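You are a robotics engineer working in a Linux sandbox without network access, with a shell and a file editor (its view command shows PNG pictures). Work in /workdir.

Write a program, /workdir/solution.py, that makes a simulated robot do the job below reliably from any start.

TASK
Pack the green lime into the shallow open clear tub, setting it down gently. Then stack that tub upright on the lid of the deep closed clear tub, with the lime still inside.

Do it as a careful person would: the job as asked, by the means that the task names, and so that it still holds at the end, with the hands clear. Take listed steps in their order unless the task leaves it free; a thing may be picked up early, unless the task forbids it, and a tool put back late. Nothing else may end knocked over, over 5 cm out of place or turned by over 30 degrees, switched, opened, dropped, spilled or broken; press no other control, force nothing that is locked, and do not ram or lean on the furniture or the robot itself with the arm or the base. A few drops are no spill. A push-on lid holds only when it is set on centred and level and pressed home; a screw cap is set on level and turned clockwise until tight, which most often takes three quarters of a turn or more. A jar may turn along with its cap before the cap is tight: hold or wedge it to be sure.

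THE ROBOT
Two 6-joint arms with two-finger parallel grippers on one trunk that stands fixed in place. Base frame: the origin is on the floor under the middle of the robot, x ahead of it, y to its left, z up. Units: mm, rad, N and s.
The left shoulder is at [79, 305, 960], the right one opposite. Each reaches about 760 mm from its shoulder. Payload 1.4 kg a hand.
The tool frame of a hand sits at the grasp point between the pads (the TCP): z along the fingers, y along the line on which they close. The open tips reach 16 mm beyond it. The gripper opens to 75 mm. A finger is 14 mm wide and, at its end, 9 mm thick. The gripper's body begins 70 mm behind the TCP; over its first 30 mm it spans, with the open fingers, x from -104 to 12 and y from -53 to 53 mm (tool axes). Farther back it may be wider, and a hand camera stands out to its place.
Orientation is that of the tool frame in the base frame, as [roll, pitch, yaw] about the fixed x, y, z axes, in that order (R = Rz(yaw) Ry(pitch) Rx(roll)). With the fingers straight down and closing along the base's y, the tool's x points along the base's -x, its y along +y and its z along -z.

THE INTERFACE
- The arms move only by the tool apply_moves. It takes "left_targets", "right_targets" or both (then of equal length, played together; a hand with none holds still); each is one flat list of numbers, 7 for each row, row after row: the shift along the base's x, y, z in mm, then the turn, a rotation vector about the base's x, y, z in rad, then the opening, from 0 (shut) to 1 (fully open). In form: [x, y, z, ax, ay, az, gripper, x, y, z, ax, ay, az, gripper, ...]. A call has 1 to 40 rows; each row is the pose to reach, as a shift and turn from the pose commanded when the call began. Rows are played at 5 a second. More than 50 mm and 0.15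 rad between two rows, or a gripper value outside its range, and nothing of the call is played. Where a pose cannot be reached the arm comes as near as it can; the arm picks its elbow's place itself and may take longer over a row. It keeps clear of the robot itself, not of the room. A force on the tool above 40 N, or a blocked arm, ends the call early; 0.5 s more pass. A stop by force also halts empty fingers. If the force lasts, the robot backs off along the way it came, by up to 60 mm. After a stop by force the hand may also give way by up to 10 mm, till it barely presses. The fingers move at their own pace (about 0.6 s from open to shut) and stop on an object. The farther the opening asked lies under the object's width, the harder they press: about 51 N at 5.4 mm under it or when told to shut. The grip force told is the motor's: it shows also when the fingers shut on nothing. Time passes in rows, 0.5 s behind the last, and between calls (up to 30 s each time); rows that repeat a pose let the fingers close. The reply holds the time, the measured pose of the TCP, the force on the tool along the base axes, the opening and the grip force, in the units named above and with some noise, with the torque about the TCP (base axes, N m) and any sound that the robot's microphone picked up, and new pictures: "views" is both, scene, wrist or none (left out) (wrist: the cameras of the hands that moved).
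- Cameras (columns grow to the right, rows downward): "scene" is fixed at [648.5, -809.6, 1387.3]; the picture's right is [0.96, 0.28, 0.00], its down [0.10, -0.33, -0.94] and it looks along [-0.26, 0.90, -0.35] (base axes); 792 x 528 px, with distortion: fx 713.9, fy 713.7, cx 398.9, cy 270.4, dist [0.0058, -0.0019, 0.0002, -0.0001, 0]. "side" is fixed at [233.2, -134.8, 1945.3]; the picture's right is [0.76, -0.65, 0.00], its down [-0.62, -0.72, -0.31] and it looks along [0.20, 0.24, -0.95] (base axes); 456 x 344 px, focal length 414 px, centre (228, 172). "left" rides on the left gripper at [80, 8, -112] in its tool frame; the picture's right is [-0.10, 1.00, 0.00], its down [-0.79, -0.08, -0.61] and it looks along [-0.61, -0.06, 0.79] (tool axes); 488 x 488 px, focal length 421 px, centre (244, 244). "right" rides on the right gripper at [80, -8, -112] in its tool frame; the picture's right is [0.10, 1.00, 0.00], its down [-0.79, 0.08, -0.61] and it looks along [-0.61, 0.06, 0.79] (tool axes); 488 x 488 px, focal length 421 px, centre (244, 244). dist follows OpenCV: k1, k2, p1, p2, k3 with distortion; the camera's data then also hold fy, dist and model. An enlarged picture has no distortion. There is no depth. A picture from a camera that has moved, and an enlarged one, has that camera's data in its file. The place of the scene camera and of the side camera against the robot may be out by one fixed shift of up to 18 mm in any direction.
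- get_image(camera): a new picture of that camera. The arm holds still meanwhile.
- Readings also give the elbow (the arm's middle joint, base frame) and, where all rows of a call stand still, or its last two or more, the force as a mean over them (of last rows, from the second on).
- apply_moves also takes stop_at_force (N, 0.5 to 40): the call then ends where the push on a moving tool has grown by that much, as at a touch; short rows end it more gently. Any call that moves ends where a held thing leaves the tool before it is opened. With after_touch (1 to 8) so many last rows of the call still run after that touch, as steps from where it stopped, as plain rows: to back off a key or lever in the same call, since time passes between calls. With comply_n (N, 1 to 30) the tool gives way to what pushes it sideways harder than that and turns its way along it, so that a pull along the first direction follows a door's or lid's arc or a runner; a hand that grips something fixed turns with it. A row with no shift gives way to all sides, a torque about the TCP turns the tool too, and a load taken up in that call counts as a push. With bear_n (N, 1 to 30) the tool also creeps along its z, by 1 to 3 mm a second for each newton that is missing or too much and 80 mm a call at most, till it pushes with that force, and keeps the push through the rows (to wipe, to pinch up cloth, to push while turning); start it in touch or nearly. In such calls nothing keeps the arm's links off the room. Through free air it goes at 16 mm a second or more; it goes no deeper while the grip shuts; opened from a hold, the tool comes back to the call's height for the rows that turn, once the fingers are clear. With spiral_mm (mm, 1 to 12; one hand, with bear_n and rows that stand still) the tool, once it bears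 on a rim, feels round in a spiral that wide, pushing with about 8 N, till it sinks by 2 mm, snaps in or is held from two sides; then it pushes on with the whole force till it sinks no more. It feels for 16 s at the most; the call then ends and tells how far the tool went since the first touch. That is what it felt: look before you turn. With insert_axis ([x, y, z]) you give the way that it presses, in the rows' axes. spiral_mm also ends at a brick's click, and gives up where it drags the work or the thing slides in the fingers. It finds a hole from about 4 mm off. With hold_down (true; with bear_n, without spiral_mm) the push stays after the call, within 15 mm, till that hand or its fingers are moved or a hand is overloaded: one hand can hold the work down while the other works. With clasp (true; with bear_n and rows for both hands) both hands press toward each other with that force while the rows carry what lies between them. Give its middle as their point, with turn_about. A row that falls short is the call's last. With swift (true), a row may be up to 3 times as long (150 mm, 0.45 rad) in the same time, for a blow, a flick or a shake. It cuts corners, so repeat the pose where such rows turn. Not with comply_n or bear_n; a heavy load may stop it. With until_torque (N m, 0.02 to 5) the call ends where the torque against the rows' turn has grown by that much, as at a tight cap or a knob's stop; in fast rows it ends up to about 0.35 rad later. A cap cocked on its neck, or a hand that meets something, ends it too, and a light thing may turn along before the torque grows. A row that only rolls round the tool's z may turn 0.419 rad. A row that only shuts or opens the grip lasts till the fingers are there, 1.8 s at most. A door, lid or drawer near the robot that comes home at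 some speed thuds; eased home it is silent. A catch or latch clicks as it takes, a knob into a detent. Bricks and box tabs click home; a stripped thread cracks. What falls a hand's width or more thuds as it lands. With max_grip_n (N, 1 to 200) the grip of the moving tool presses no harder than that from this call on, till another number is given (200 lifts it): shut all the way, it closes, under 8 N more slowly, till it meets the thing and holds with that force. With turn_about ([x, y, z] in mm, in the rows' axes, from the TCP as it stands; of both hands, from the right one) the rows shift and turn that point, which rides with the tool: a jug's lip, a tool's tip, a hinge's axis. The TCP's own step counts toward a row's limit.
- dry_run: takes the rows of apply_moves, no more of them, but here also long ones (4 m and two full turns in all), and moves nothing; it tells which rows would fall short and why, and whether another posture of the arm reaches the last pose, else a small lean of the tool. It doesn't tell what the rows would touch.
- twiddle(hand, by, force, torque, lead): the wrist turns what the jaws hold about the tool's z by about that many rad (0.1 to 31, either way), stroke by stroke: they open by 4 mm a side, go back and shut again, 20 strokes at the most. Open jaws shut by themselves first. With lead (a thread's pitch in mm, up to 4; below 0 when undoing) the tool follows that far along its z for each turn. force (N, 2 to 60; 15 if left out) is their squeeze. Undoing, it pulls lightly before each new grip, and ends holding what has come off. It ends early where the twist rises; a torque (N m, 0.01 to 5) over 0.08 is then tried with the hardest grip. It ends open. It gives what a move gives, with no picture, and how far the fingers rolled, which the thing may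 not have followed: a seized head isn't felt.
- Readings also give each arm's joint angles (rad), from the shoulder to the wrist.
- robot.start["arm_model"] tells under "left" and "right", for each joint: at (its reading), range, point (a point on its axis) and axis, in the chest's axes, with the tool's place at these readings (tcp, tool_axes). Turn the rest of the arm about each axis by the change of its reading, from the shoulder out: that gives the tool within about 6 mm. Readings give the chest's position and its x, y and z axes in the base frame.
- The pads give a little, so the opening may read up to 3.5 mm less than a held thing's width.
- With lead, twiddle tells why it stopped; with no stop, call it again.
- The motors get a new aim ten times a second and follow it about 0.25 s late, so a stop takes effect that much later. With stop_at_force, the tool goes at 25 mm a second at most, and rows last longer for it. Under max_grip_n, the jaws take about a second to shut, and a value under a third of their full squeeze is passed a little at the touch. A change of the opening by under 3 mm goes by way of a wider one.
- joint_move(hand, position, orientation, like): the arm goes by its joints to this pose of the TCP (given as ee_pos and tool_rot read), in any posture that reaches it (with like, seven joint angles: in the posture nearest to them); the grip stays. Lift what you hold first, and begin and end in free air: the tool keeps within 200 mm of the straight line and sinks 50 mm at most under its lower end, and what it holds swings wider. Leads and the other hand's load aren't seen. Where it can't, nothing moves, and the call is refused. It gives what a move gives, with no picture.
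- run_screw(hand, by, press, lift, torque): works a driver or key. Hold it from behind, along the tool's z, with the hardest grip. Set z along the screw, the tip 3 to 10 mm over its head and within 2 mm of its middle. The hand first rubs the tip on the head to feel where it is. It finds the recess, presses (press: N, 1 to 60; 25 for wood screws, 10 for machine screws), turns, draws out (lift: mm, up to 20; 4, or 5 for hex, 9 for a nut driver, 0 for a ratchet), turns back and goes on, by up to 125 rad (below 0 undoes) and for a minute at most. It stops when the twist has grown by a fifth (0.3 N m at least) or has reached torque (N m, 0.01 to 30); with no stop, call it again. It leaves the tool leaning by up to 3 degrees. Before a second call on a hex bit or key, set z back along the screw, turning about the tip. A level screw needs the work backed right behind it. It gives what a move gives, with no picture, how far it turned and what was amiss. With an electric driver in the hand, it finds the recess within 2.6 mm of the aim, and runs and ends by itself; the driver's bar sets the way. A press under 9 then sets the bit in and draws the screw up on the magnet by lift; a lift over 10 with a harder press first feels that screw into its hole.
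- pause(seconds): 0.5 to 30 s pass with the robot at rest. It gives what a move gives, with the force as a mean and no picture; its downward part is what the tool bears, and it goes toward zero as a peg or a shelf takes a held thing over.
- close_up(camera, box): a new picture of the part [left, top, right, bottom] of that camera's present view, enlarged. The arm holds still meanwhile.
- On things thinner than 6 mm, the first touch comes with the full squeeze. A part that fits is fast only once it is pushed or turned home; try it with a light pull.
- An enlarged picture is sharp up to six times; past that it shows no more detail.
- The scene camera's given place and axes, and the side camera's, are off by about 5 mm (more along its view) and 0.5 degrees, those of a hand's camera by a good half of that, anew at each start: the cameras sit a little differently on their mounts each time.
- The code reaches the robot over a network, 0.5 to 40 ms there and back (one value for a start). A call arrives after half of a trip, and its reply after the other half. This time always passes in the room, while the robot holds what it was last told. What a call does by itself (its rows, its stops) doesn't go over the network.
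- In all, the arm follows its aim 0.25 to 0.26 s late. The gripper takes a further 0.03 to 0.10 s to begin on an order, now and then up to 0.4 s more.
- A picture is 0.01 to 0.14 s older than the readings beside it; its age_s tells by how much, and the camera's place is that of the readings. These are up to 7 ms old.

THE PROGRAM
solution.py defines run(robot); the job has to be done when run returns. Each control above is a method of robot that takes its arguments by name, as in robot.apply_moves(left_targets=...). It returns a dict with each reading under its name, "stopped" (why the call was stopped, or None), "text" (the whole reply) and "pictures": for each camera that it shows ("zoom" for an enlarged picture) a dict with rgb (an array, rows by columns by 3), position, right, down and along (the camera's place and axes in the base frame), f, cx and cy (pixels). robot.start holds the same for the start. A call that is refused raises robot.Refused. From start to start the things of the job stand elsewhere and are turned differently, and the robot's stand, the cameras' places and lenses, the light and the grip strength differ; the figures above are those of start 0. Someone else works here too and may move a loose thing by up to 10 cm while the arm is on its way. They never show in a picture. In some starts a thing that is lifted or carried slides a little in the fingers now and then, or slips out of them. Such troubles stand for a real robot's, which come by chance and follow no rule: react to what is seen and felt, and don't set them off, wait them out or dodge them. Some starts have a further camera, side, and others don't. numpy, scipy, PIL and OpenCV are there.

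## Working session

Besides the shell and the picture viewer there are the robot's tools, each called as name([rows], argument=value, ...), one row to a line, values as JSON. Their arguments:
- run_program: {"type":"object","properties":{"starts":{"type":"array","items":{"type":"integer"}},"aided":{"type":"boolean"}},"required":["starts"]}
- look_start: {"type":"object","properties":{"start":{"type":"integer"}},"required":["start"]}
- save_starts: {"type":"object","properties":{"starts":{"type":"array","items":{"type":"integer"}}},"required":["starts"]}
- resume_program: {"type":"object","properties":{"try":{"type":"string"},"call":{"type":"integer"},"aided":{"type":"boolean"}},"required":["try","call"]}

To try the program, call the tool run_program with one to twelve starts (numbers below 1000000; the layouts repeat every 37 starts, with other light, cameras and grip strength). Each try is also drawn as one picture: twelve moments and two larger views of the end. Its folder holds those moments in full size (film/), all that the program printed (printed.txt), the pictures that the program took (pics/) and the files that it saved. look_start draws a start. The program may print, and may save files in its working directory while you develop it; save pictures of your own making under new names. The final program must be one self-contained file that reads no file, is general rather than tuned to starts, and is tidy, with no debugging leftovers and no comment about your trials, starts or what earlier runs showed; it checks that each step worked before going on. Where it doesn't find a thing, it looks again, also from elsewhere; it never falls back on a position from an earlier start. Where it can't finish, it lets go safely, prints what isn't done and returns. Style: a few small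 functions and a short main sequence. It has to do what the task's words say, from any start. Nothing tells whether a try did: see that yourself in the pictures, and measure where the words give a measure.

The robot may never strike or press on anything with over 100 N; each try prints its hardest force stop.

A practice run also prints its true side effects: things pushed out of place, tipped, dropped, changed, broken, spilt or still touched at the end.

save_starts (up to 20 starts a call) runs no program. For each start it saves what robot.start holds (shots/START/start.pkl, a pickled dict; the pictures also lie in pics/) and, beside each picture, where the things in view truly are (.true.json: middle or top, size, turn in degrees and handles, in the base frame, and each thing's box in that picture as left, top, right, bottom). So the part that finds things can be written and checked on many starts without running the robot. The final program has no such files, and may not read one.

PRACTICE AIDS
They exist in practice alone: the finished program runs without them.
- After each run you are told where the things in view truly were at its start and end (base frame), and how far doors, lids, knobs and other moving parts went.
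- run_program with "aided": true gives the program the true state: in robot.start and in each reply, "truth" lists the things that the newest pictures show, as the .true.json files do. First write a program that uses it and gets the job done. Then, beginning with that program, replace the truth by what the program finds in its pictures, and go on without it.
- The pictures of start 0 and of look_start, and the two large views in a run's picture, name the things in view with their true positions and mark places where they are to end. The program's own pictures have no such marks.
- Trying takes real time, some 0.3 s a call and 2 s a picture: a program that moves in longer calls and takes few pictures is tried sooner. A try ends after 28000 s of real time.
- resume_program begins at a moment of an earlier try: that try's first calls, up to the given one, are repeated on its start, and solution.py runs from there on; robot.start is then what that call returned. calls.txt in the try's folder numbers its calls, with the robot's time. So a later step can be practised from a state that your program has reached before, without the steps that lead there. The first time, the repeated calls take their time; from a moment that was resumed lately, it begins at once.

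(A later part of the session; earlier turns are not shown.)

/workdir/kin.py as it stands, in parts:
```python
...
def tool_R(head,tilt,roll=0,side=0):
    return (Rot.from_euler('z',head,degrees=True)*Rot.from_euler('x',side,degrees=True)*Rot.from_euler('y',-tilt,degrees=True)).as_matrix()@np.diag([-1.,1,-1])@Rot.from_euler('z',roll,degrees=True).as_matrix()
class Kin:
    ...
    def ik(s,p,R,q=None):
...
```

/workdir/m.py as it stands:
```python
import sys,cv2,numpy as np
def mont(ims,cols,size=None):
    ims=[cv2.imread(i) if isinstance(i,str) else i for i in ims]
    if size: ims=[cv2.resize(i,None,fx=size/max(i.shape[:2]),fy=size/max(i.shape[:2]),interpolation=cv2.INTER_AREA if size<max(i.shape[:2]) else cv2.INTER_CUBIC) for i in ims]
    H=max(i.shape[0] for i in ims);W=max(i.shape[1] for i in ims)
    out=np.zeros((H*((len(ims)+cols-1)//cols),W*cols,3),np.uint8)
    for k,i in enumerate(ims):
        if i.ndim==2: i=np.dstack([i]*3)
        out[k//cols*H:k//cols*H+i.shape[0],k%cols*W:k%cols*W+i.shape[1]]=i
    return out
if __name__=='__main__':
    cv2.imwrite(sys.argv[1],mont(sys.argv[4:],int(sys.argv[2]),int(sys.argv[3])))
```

View /workdir/my/a.png

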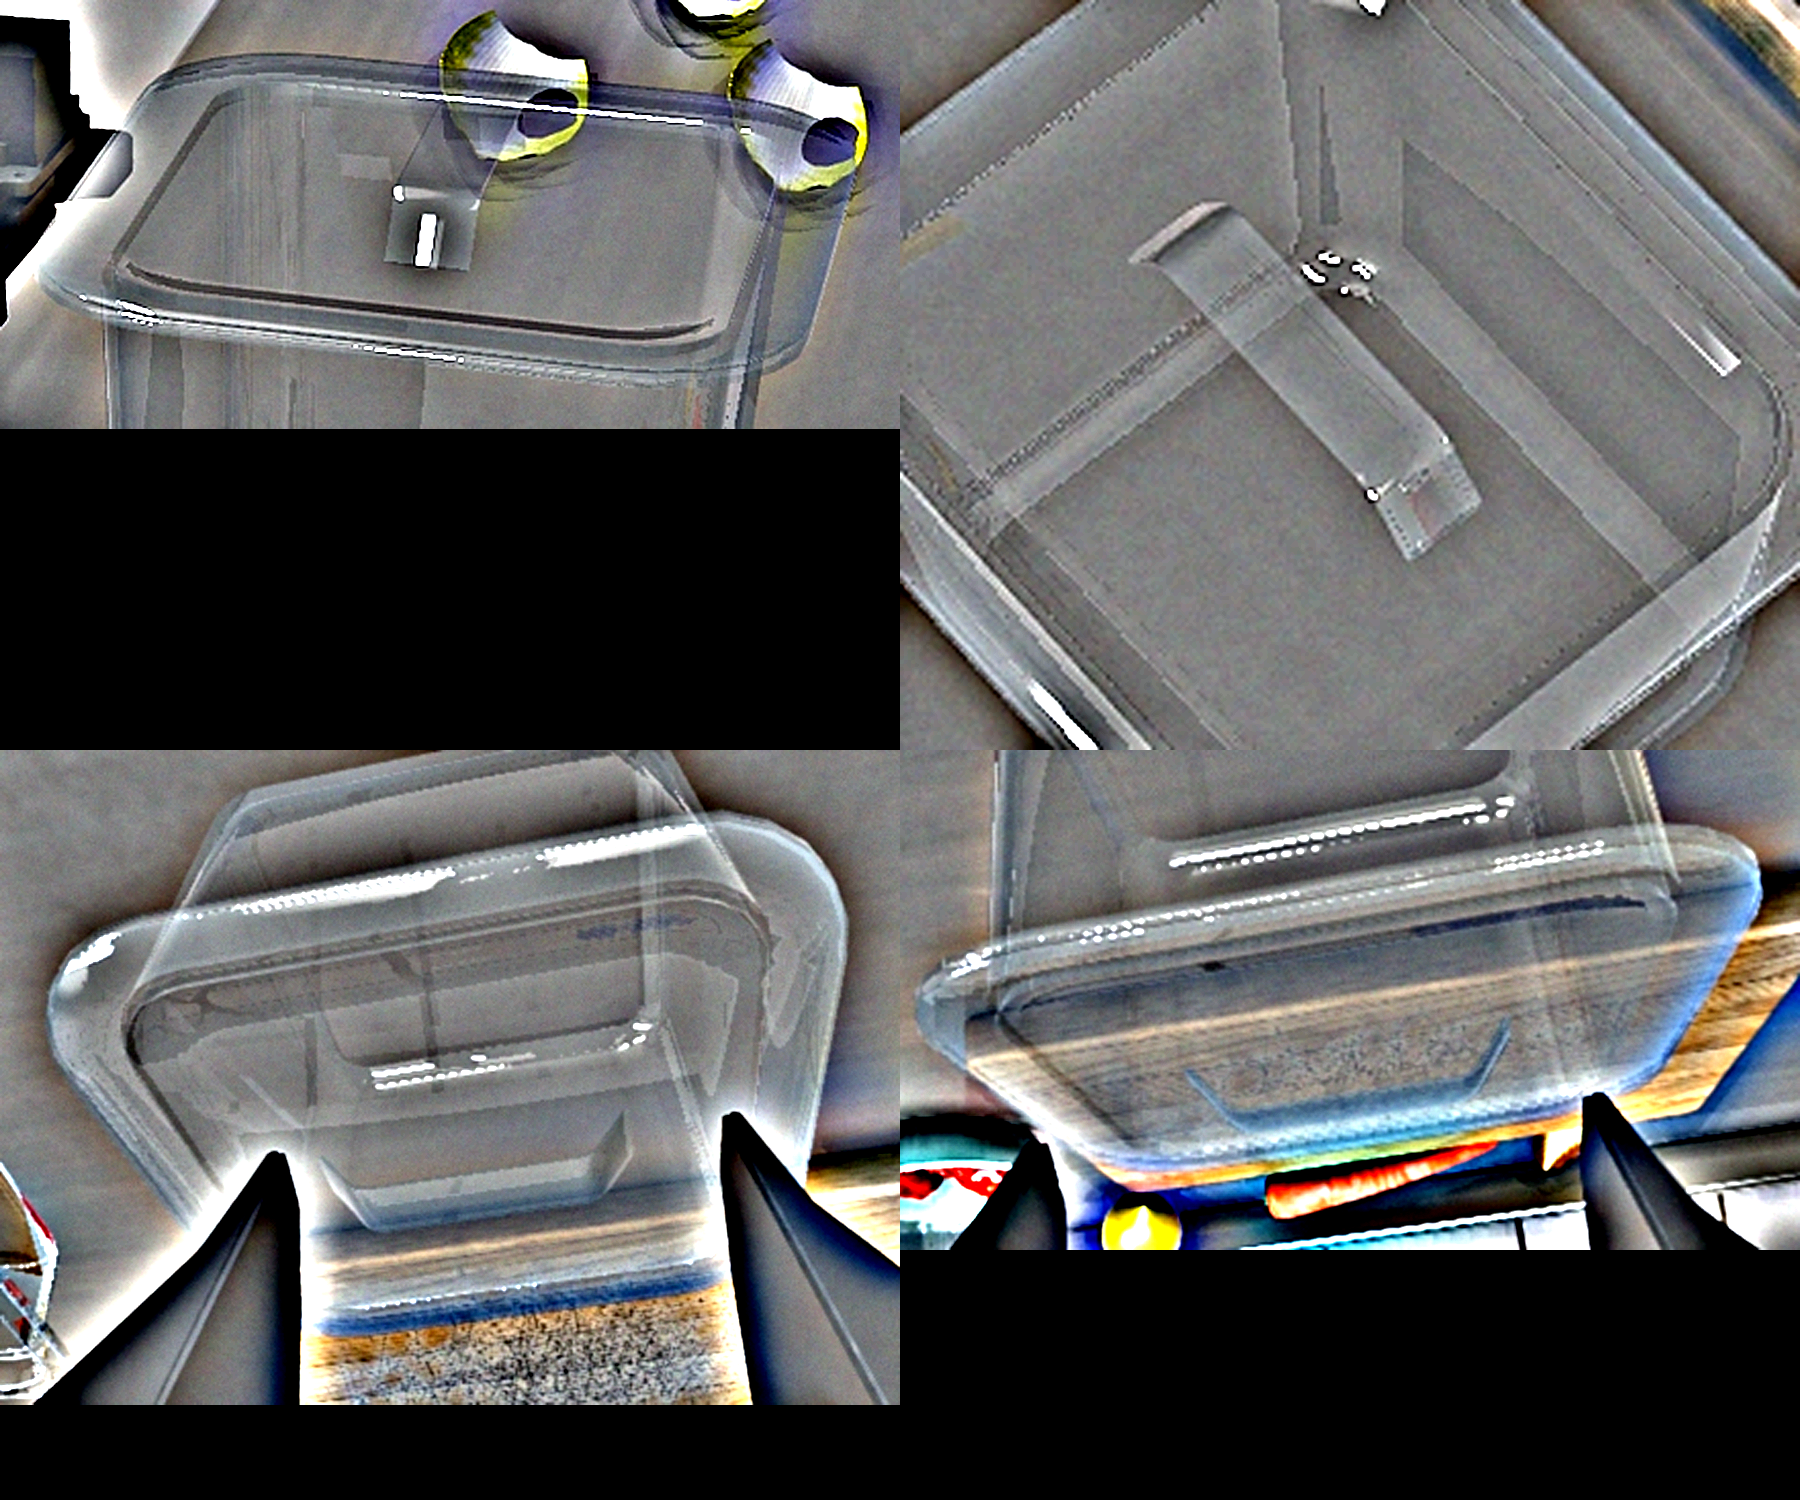

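```bash
cd /workdir; cat > devlib.py <<'E'
import pickle
LOG=[]
def proj(c,P):
    d=np.asarray(P,float)-c['position']
    z=d@c['along']
    return np.stack([c['cx']+c['f']*(d@c['right'])/z,c['cy']+c['f']*(d@c['down'])/z],-1)
class B:
    def __init__(s,robot): s.r=robot; s.last=robot.start; s.T={}; s.note(robot.start); s.g={'left':1,'right':1}; LOG.append(('start',{},robot.start))
    def note(s,r):
        for t in r.get('truth',[]): s.T[t['name']]=t
    def pose(s,h): return np.array(s.last[h+'_ee_pos']),Rot.from_euler('xyz',s.last[h+'_tool_rot']).as_matrix()
    def call(s,name,**k):
        r=getattr(s.r,name)(**k)
        LOG.append((name,k,r)); s.note(r)
        if 'left_ee_pos' in r: s.last=r
        return r
    def show(s,*names):
        for n in names or ('lime','leaf tub'):
            t=s.T[n]; print('     ',n,t['centre'],'yaw',t.get('yaw'),'tilt',t.get('tilt'),t.get('foot_top_z'))
    def go(s,h,p,R,g=None,step=35,**k):
        p0,R0=s.pose(h)
        if g is not None: s.g[h]=g
        d=np.array(p)-p0; w=Rot.from_matrix(R@R0.T).as_rotvec()
        n=int(max(1,np.ceil(np.linalg.norm(d)/step),np.ceil(np.linalg.norm(w)/(.12*step/35))))
        n=min(n,40)
        rows=[x for i in range(1,n+1) for x in [*(d*i/n),*(w*i/n),s.g[h]]]
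        r=s.call('apply_moves',**{h+'_targets':[float(x) for x in rows]},**k)
        p1,R1=s.pose(h)
        print(len(LOG)-1,h,np.round(p),'err',np.round(p1-p,1),np.round(np.degrees(Rot.from_matrix(R1@R.T).as_rotvec()),1),r['stopped'],r[h+'_contact_force'],r[h+'_finger_gap'],r[h+'_grasp_force'],[l for l in r['text'].split('\n') if 'reach' in l or 'sound' in l])
        return r
    def grip(s,h,g,n=4,**k):
        s.g[h]=g
        r=s.call('apply_moves',**{h+'_targets':[0,0,0,0,0,0,g]*n},**k)
        print(len(LOG)-1,h,'grip',r[h+'_ee_pos'],r['stopped'],r[h+'_contact_force'],r[h+'_finger_gap'],r[h+'_grasp_force'])
        return r
    def zoom(s,cam,P,rad=120):
        c=s.r.start['pictures'][cam]
        u=proj(c,P); r=rad*c['f']/np.linalg.norm(c['position']-P)
        return s.call('close_up',camera=cam,box=[int(u[0]-r),int(u[1]-r),int(u[0]+r),int(u[1]+r)])
def save(): pickle.dump(LOG,open('log.pkl','wb'))
E
cat > e1.py <<'E'
def run(robot):
    b=B(robot)
    try: main(b)
    finally: save()
def main(b):
    Z=np.array([0,0,1.])
    L=np.array(b.T['lime']['centre']); C=np.array(b.T['leaf tub']['centre']); D=np.array(b.T['tub lid']['centre'])
    for h in ('left','right'):
        p,R=b.pose(h); b.go(h,p+[-20,0,120],tool_R(0,10)); b.go(h,p+[20,0,190],tool_R(0,30))
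    R=tool_R(25,35)
    b.go('right',L+100*Z-40*R[:,2],R,views='wrist')
    b.go('right',L-50*R[:,2],R,views='wrist')
    b.go('right',L,R,step=15,views='wrist')
    b.grip('right',0,n=6,max_grip_n=20,views='wrist'); b.show()
    R=tool_R(30,42)
    b.go('right',L+100*Z,R,views='wrist'); b.show()
    off=np.array(b.T['lime']['centre'])-b.pose('right')[0]
    C0=np.r_[C[:2],926]-off
    b.go('right',C0+90*Z,R,views='wrist'); b.show()
    b.go('right',C0+15*Z,R,step=20,views='wrist'); b.show()
    b.go('right',C0-10*Z,R,step=5,stop_at_force=5,views='wrist'); b.show()
    b.grip('right',.8,views='wrist'); b.show()
    b.go('right',C0+100*Z-30*R[:,2],R,views='wrist'); b.show()
    b.go('right',[330,-330,1080],tool_R(0,30)); 
    yaw=b.T['leaf tub']['yaw']; n=np.array([np.cos(np.radians(yaw)),np.sin(np.radians(yaw)),0])
    G=np.r_[C[:2],945]+80*n
    R=tool_R(yaw-90,42)
    b.go('left',G+120*Z-60*R[:,2],R,views='wrist')
    b.go('left',G+55*Z-20*R[:,2],R,g=.7,views='wrist')
    b.go('left',G,R,step=15,views='both'); b.show()
    b.grip('left',0,n=6,views='wrist'); b.show(); b.zoom('scene',C); b.show()
    b.go('left',G+30*Z,R,step=8,views='both'); b.show(); b.zoom('scene',C+30*Z)
    R1=tool_R(yaw-90,42)
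    b.go('left',G+140*Z-[80,0,0],R1,step=20,views='wrist'); b.show()
    R2=tool_R(0,42); G2=np.r_[D[:2],1060]+[0,80,0]
    b.go('left',G2+25*Z,R2,step=20,views='both'); b.show()
    G2[:2]=b.pose('left')[0][:2]+D[:2]-b.T['leaf tub']['centre'][:2]
    b.go('left',G2+20*Z,R2,step=20,views='both'); b.show()
    b.go('left',G2-10*Z,R2,step=5,stop_at_force=4,views='both'); b.show(); b.zoom('scene',D)
    b.grip('left',.6,views='wrist'); b.show()
    b.go('left',G2+70*Z-30*R2[:,2],R2,step=20,views='both'); b.show('lime','leaf tub','tub lid'); b.zoom('scene',D)
E
cat kin.py devlib.py e1.py > solution.py
```

```text
(no output)
```

run_program(starts=[0], aided=true)

```text
start 0: the program ran to its end; ended at 43 s after 30 calls; force stops 0; side effects: none; picture: runs/004_start0/film.png
truly, at the start (base frame, mm): lime middle [526.0, -174.0, 923.0], turned -54.0 degrees; leaf tub middle [557.0, -4.0, 932.0], turned 80.0 degrees; tub lid middle [490.0, 280.0, 1006.0], turned -90.0 degrees; clear tub middle [490.0, 280.0, 950.0], turned -90.0 degrees; chicory leaf middle [453.0, 620.0, 907.0], turned -88.0 degrees; baking drawer middle [527.0, 572.0, 731.0], slid to 0.0 (shut 0.0, open 380.0); chicory leaf middle [533.0, 620.0, 906.0], turned -88.0 degrees; sponge middle [665.0, -470.0, 916.0]; hard cheese middle [666.0, -202.0, 918.0], turned -75.0 degrees; chicory leaf middle [493.0, 761.0, 906.0], turned -88.0 degrees; cloth drawer middle [527.0, 38.0, 731.0], slid to 0.0 (shut 0.0, open 380.0); tin drawer middle [527.0, 572.0, 559.0], slid to 0.0 (shut 0.0, open 380.0)
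truly, at the end (base frame, mm): lime middle [463.0, 239.0, 1037.0], turned 5.0 degrees; leaf tub middle [484.0, 287.0, 1048.0], turned 87.0 degrees; tub lid middle [490.0, 280.0, 1006.0], turned -90.0 degrees; clear tub middle [490.0, 280.0, 950.0], turned -90.0 degrees; chicory leaf middle [453.0, 620.0, 907.0], turned -88.0 degrees; chicory leaf middle [533.0, 620.0, 906.0], turned -88.0 degrees; hard cheese middle [666.0, -202.0, 918.0], turned -75.0 degrees; wooden board middle [760.0, 290.0, 911.0], turned -90.0 degrees; sponge middle [665.0, -470.0, 916.0]
truly, parts that move: baking drawer slides from 0 (shut) to 380 (open) mm: 0 at the start, 0 to 0 on the way, 0 at the end; cloth drawer slides from 0 (shut) to 380 (open) mm: 0 at the start, 0 to 0 on the way, 0 at the end; tin drawer slides from 0 (shut) to 380 (open) mm: 0 at the start, 0 to 0 on the way, 0 at the end; dial turns from 0 (shut) to 355 (open) degrees: 0 at the start, 0 to 0 on the way, 0 at the end
 err [-1.  -3.9 -1.2] [0.4 1.  0.1] None [-1.4, -0.3, 0.8] 53.2 0.1 []
18 left [568.  75. 945.] err [ 1.  -0.2  8.1] [-0.3 -0.9  0.4] None [-0.9, -0.2, 1.6] 53.2 0.2 []
      lime [559.0, -9.0, 927.0] yaw -48.0 tilt 0 [904.0, 950.0]
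      leaf tub [557.0, -8.0, 932.0] yaw 82.0 tilt 0 [900.0, 965.0]
19 left grip [573.3, 68.3, 955.5] None [1.1, -0.5, 2.2] 13.7 51.0
      lime [562.0, -18.0, 929.0] yaw -48.0 tilt 2 [905.0, 954.0]
      leaf tub [561.0, -16.0, 935.0] yaw 81.0 tilt 2 [899.0, 970.0]
      lime [562.0, -18.0, 929.0] yaw -48.0 tilt 2 [905.0, 954.0]
      leaf tub [561.0, -16.0, 935.0] yaw 81.0 tilt 2 [899.0, 970.0]
21 left [568.  75. 975.] err [ 0.5  0.6 -5. ] [ 0.1 -0.2  0.5] None [-4.7, 2.2, -1.3] 13.0 50.9 []
      lime [557.0, -7.0, 937.0] yaw -48.0 tilt 7 [909.0, 964.0]
      leaf tub [555.0, -5.0, 942.0] yaw 81.0 tilt 7 [898.0, 987.0]
23 left [ 488.   75. 1085.] err [ -7.2  12.3 -28.4] [ 5.3  5.1 -0.7] None [-4.1, 3.5, -7.4] 12.9 50.8 []
      lime [464.0, 11.0, 1014.0] yaw -49.0 tilt 15 [983.0, 1046.0]
      leaf tub [463.0, 12.0, 1020.0] yaw 78.0 tilt 15 [959.0, 1081.0]
24 left [ 490.  360. 1085.] err [-3.7 -3.6 11.3] [-1.2 -0.8  1. ] None [-6.8, -1.4, -8.8] 12.9 50.9 []
      lime [462.0, 236.0, 1047.0] yaw 5.0 tilt 120 [1010.0, 1083.0]
      leaf tub [484.0, 283.0, 1061.0] yaw 88.0 tilt 11 [1012.0, 1111.0]
25 left [ 492.  353. 1080.] err [1.1 0.1 9.4] [-0.2 -1.7 -0.1] None [1.1, 1.5, 2.6] 12.9 50.8 []
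      lime [468.0, 237.0, 1038.0] yaw 4.0 tilt 121 [1002.0, 1075.0]
      leaf tub [490.0, 282.0, 1054.0] yaw 87.0 tilt 11 [1005.0, 1103.0]
26 left [ 492.  353. 1050.] err [ 2.2 -0.7 38. ] [-0.6 -1.9 -0.3] stopped in row 2 (left hand): the force on the tool changed by as much as was asked; the commanded pose now lies on the row's line, as far along as the tool got [-1.4, 0.2, -2.7] 12.9 51.1 []
      lime [469.0, 235.0, 1038.0] yaw 3.0 tilt 120 [1001.0, 1074.0]
      leaf tub [491.0, 280.0, 1053.0] yaw 87.0 tilt 11 [1005.0, 1102.0]
28 left grip [494.5, 352.7, 1088.0] None [-0.2, 0.9, -2.1] 44.7 0.1
      lime [463.0, 239.0, 1037.0] yaw 5.0 tilt 109 [999.0, 1075.0]
      leaf tub [484.0, 287.0, 1048.0] yaw 87.0 tilt 11 [1000.0, 1097.0]
29 left [ 472.  353. 1152.] err [-1.9 -0.8  1.9] [-0.  -0.4 -0.1] None [-7.7, -2.4, -9.1] 44.7 0.0 []
      lime [463.0, 239.0, 1037.0] yaw 5.0 tilt 109 [999.0, 1075.0]
      leaf tub [484.0, 287.0, 1048.0] yaw 87.0 tilt 11 [1000.0, 1097.0]
      tub lid [490.0, 280.0, 1006.0] yaw -90.0 tilt 0 [997.0, 1015.0]
```

```bash
cd /workdir/runs/004_start0; cat printed.txt | head -40; ls pics/*.png; python3 ../../m.py ../../my/a.png 2 790 pics/*zoom.png;  python3 ../../m.py ../../my/b.png 5 380 pics/0[0-9][0-9]_right.png pics/*left.png
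```

```text
1 left [ 271.  377. 1007.] err [ 0.4  0.6 -3.7] [0.2 0.6 0.1] None [-0.2, -0.6, -3.5] 75.0 0.1 []
2 left [ 311.  377. 1077.] err [-1.6 -1.6 -0.3] [ 0.1  0.6 -0.3] None [-0.9, -1.1, -4.7] 75.0 0.1 []
3 right [ 273. -378. 1004.] err [ 0.1  0.3 -4.1] [-0.1  0.9  0. ] None [-0.2, 0.6, -3.3] 74.9 0.0 []
4 right [ 313. -378. 1074.] err [-1.9  1.7 -0.4] [0.3 0.4 0.4] None [1.1, 0.1, -1.2] 74.9 0.1 []
5 right [ 505. -184. 1056.] err [-1.9 -2.8  4.4] [ 0.6 -1.4 -0.7] None [-8.2, -1.4, -5.6] 74.9 0.0 []
6 right [ 500. -186.  964.] err [ 3.8  0.9 -0.6] [-0.1  0.5 -0.2] None [6.2, 1.1, 2.7] 74.9 0.0 []
7 right [ 526. -174.  923.] err [ 0.  -2.5  6.5] [ 0.1 -0.8  0.3] None [-1.2, -1.0, 1.7] 74.9 0.0 []
8 right grip [525.8, -175.7, 929.5] None [-0.6, -0.5, 2.0] 51.9 16.9
      lime [527.0, -176.0, 923.0] yaw -53.0 tilt 0 [900.0, 947.0]
      leaf tub [557.0, -4.0, 932.0] yaw 80.0 tilt 0 [900.0, 965.0]
9 right [ 526. -174. 1023.] err [ -0.8   2.1 -16. ] [-0.6  2.  -0.2] None [5.0, 1.4, -0.6] 51.9 16.9 []
      lime [526.0, -169.0, 1000.0] yaw -48.0 tilt 4 [975.0, 1025.0]
      leaf tub [557.0, -4.0, 932.0] yaw 80.0 tilt 0 [900.0, 965.0]
10 right [ 556.   -7. 1023.] err [-1.5 -0.7 11.7] [ 0.4 -1.2  0.8] None [7.7, 3.1, 3.6] 51.9 16.6 []
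      lime [558.0, -6.0, 1026.0] yaw -47.0 tilt 7 [999.0, 1052.0]
      leaf tub [557.0, -4.0, 932.0] yaw 80.0 tilt 0 [900.0, 965.0]
11 right [556.  -7. 948.] err [ 0.8  0.  -9.3] [-0.8  0.9 -0.1] None [7.6, 4.1, 1.5] 51.9 16.6 []
      lime [559.0, -7.0, 929.0] yaw -48.0 tilt 4 [903.0, 954.0]
      leaf tub [557.0, -4.0, 932.0] yaw 80.0 tilt 0 [900.0, 965.0]
12 right [556.  -7. 923.] err [ 0.9 -0.8 13.9] [-0.8  0.9 -0.2] stopped in row 2 (right hand): the force on the tool changed by as much as was asked; the commanded pose now lies on the row's line, as far along as the tool got [-1.5, -0.5, -1.8] 52.0 15.8 []
      lime [559.0, -7.0, 928.0] yaw -48.0 tilt 4 [903.0, 953.0]
      leaf tub [557.0, -4.0, 932.0] yaw 80.0 tilt 0 [900.0, 965.0]
13 right grip [557.0, -7.4, 937.2] None [-3.8, -1.9, -1.2] 59.9 0.1
      lime [559.0, -9.0, 927.0] yaw -46.0 tilt 1 [904.0, 951.0]
      leaf tub [557.0, -8.0, 932.0] yaw 82.0 tilt 0 [900.0, 965.0]
14 right [ 539.  -17. 1055.] err [ 1.  -0.7 10.6] [ 0.5 -1.1 -0. ] None [-9.0, -5.7, -4.7] 59.9 0.0 []
      lime [559.0, -9.0, 927.0] yaw -48.0 tilt 0 [904.0, 950.0]
      leaf tub [557.0, -8.0, 932.0] yaw 82.0 tilt 0 [900.0, 965.0]
15 right [ 330 -330 1080] err [ 3.9  1.3 -8.4] [ 0.1  0.6 -0.6] None [3.8, 0.4, 4.3] 59.9 0.1 []
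16 left [ 528.   81. 1110.] err [0.3 2.7 3.3] [-0.7 -0.8 -0.4] None [0.3, 0.5, 0.6] 75.0 0.1 []
17 left [ 555.   77. 1015.] err [-1.  -3.9 -1.2] [0.4 1.  0.1] None [-1.4, -0.3, 0.8] 53.2 0.1 []
18 left [568.  75. 945.] err [ 1.  -0.2  8.1] [-0.3 -0.9  0.4] None [-0.9, -0.2, 1.6] 53.2 0.2 []
      lime [559.0, -9.0, 927.0] yaw -48.0 tilt 0 [904.0, 950.0]
      leaf tub [557.0, -8.0, 932.0] yaw 82.0 tilt 0 [900.0, 965.0]
19 left grip [573.3, 68.3, 955.5] None [1.1, -0.5, 2.2] 13.7 51.0
      lime [562.0, -18.0, 929.0] yaw -48.0 tilt 2 [905.0, 954.0]
      leaf tub [561.0, -16.0, 935.0] yaw 81.0 tilt 2 [899.0, 970.0]
      lime [562.0, -18.0, 929.0] yaw -48.0 tilt 2 [905.0, 954.0]
      leaf tub [561.0, -16.0, 935.0] yaw 81.0 tilt 2 [899.0, 970.0]
21 left [568.  75. 975.] err [ 0.5  0.6 -5. ] [ 0.1 -0.2  0.5] None [-4.7, 2.2, -1.3] 13.0 50.9 []
pics/000_left.png
pics/000_right.png
pics/000_scene.png
pics/000_side.png
pics/006_right.png
pics/007_right.png
pics/008_right.png
pics/009_right.png
pics/011_right.png
pics/012_right.png
pics/013_right.png
pics/014_right.png
pics/016_right.png
pics/017_right.png
pics/020_left.png
pics/021_left.png
pics/022_left.png
pics/022_scene.png
pics/023_left.png
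pics/024_zoom.png
pics/025_left.png
pics/025_scene.png
pics/026_zoom.png
pics/027_left.png
pics/028_left.png
pics/028_scene.png
pics/029_left.png
pics/029_scene.png
pics/030_left.png
pics/030_scene.png
pics/031_zoom.png
pics/032_left.png
pics/033_left.png
pics/033_scene.png
pics/034_zoom.png
```

View /workdir/my/a.png

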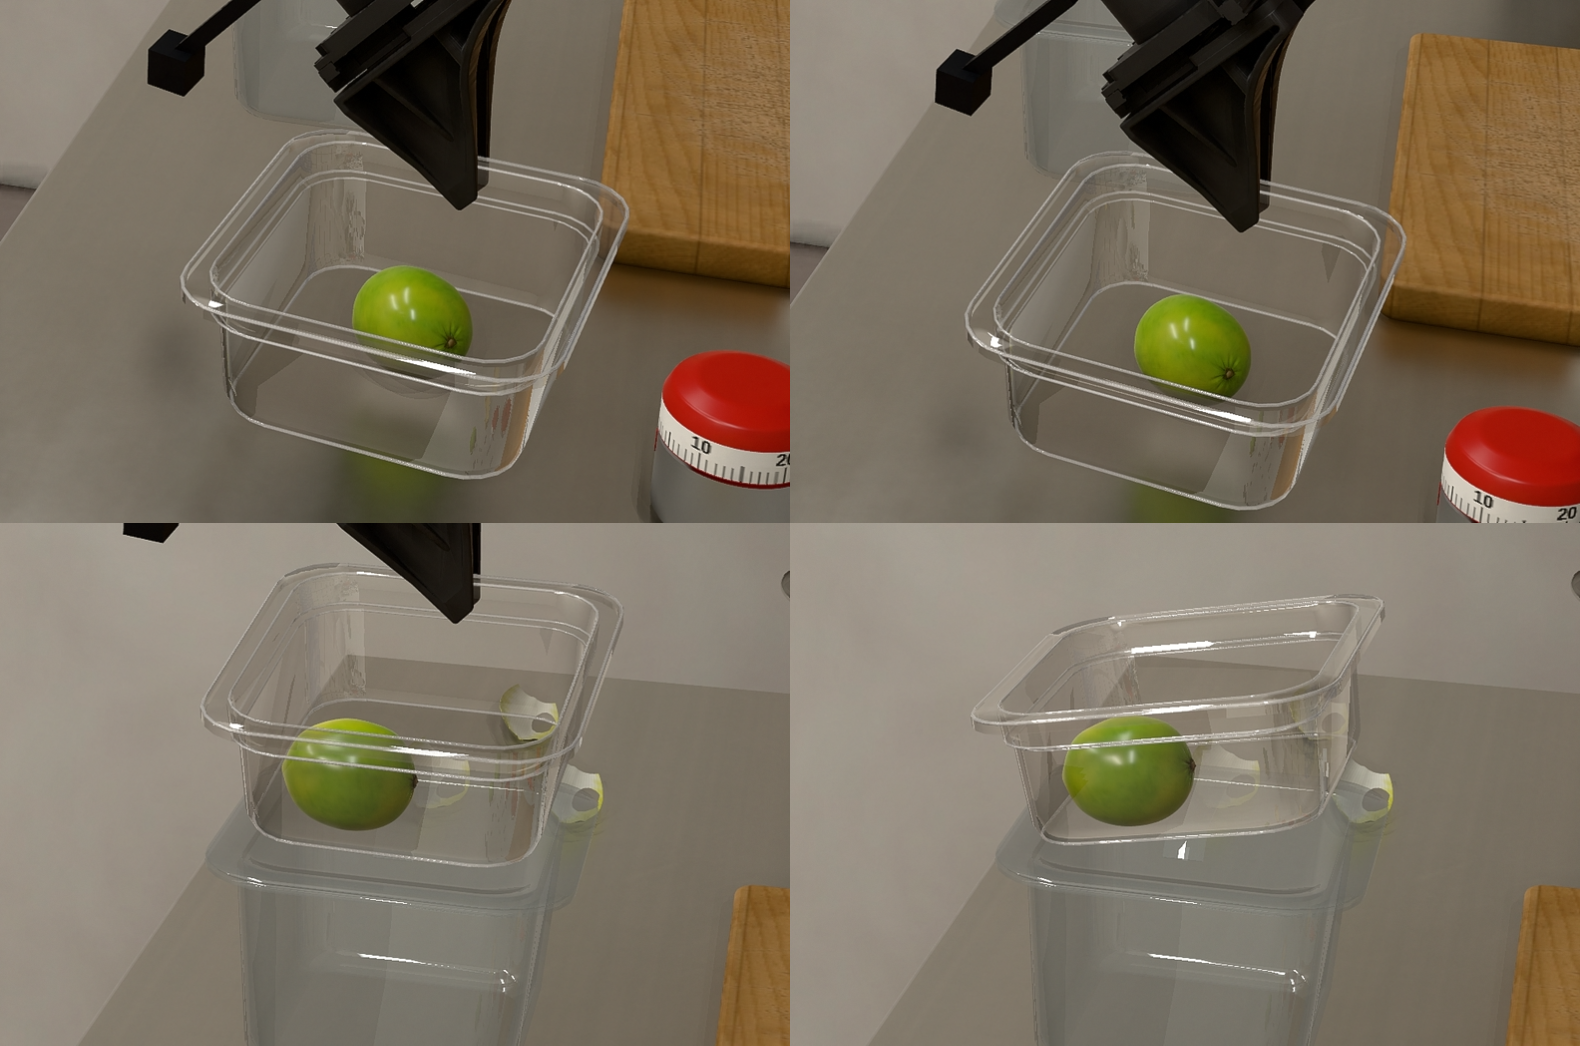

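View /workdir/my/b.png

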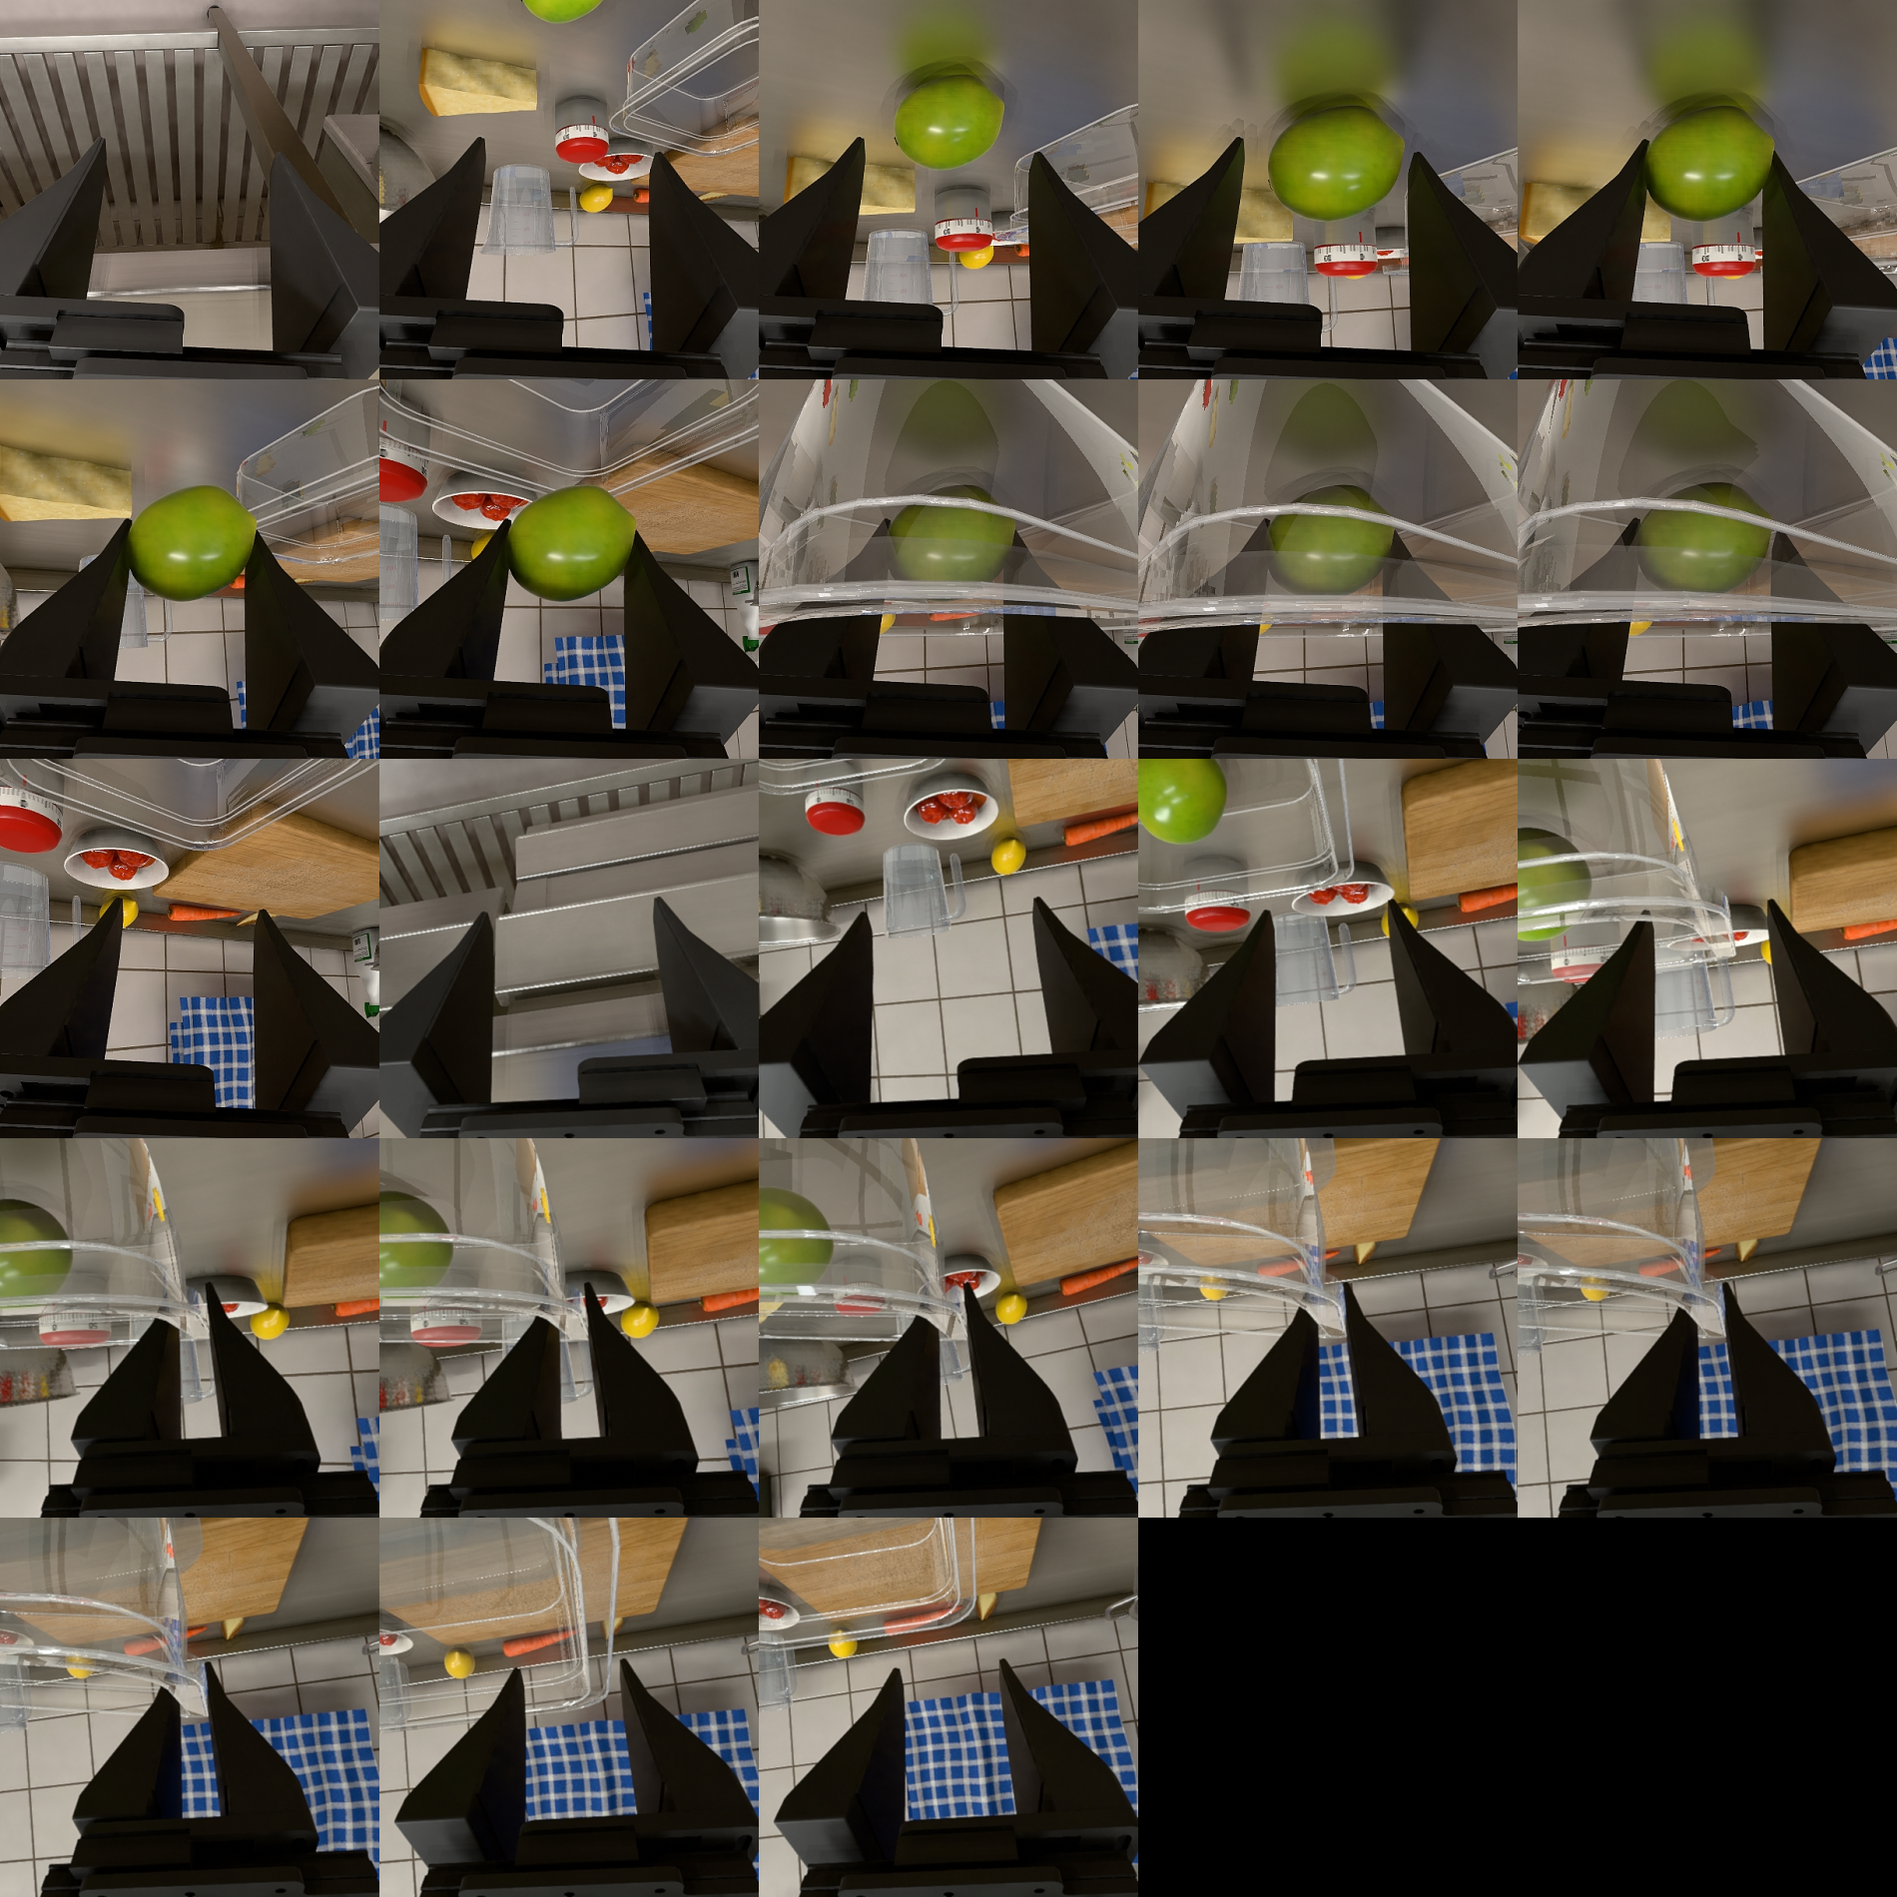

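```bash
cd /workdir; cat > e2.py <<'E'
def run(robot):
    b=B(robot)
    try: main(b)
    finally: save()
def look_pose(K,hand,P,dist,head=None,tmin=20,off=24):
    base=np.array([60,300 if hand=='left' else -300])
    if head is None: head=np.degrees(np.arctan2(*(P[:2]-base)[::-1]))
    for t in range(tmin,80,3):
        R=tool_R(head,t); d=R@np.array([-np.sin(np.radians(off)),0,np.cos(np.radians(off))])
        p=P-dist*d-R@np.array([80,0,-112])
        q,m=K.ik(p,R)
        if m>.12 and q[2]>.55: return p,R
def main(b):
    Z=np.array([0,0,1.])
    KL,KR=Kin(b.r.start,'left'),Kin(b.r.start,'right')
    b.call('get_image',camera='scene') if 'lime' not in b.T else 0
    L=np.array(b.T['lime']['centre']); C=np.array(b.T['leaf tub']['centre']); D=np.array(b.T['clear tub']['centre'])
    for h in ('left','right'):
        p,R=b.pose(h)
        if p[2]<950: b.go(h,p+[-20,0,120],tool_R(0,10))
        b.go(h,[230,p[1],1120],tool_R(0,35))
    for cam in ('scene','side'):
        for P in (C,D+[0,0,15]):
            try: b.zoom(cam,P,110)
            except Exception as e: print(e)
    b.go('left',*look_pose(KL,'left',D+[0,0,30],300),views='wrist')
    b.go('left',*look_pose(KL,'left',C,330),views='wrist')
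    b.go('left',[230,300,1120],tool_R(0,35))
    b.go('right',*look_pose(KR,'right',L,250),views='wrist')
    b.go('right',*look_pose(KR,'right',C,330),views='wrist')
    b.go('right',*look_pose(KR,'right',D+[0,0,60],400,head=62,off=20),views='wrist')
E
cat kin.py devlib.py e2.py > solution.py
```

```text
(no output)
```

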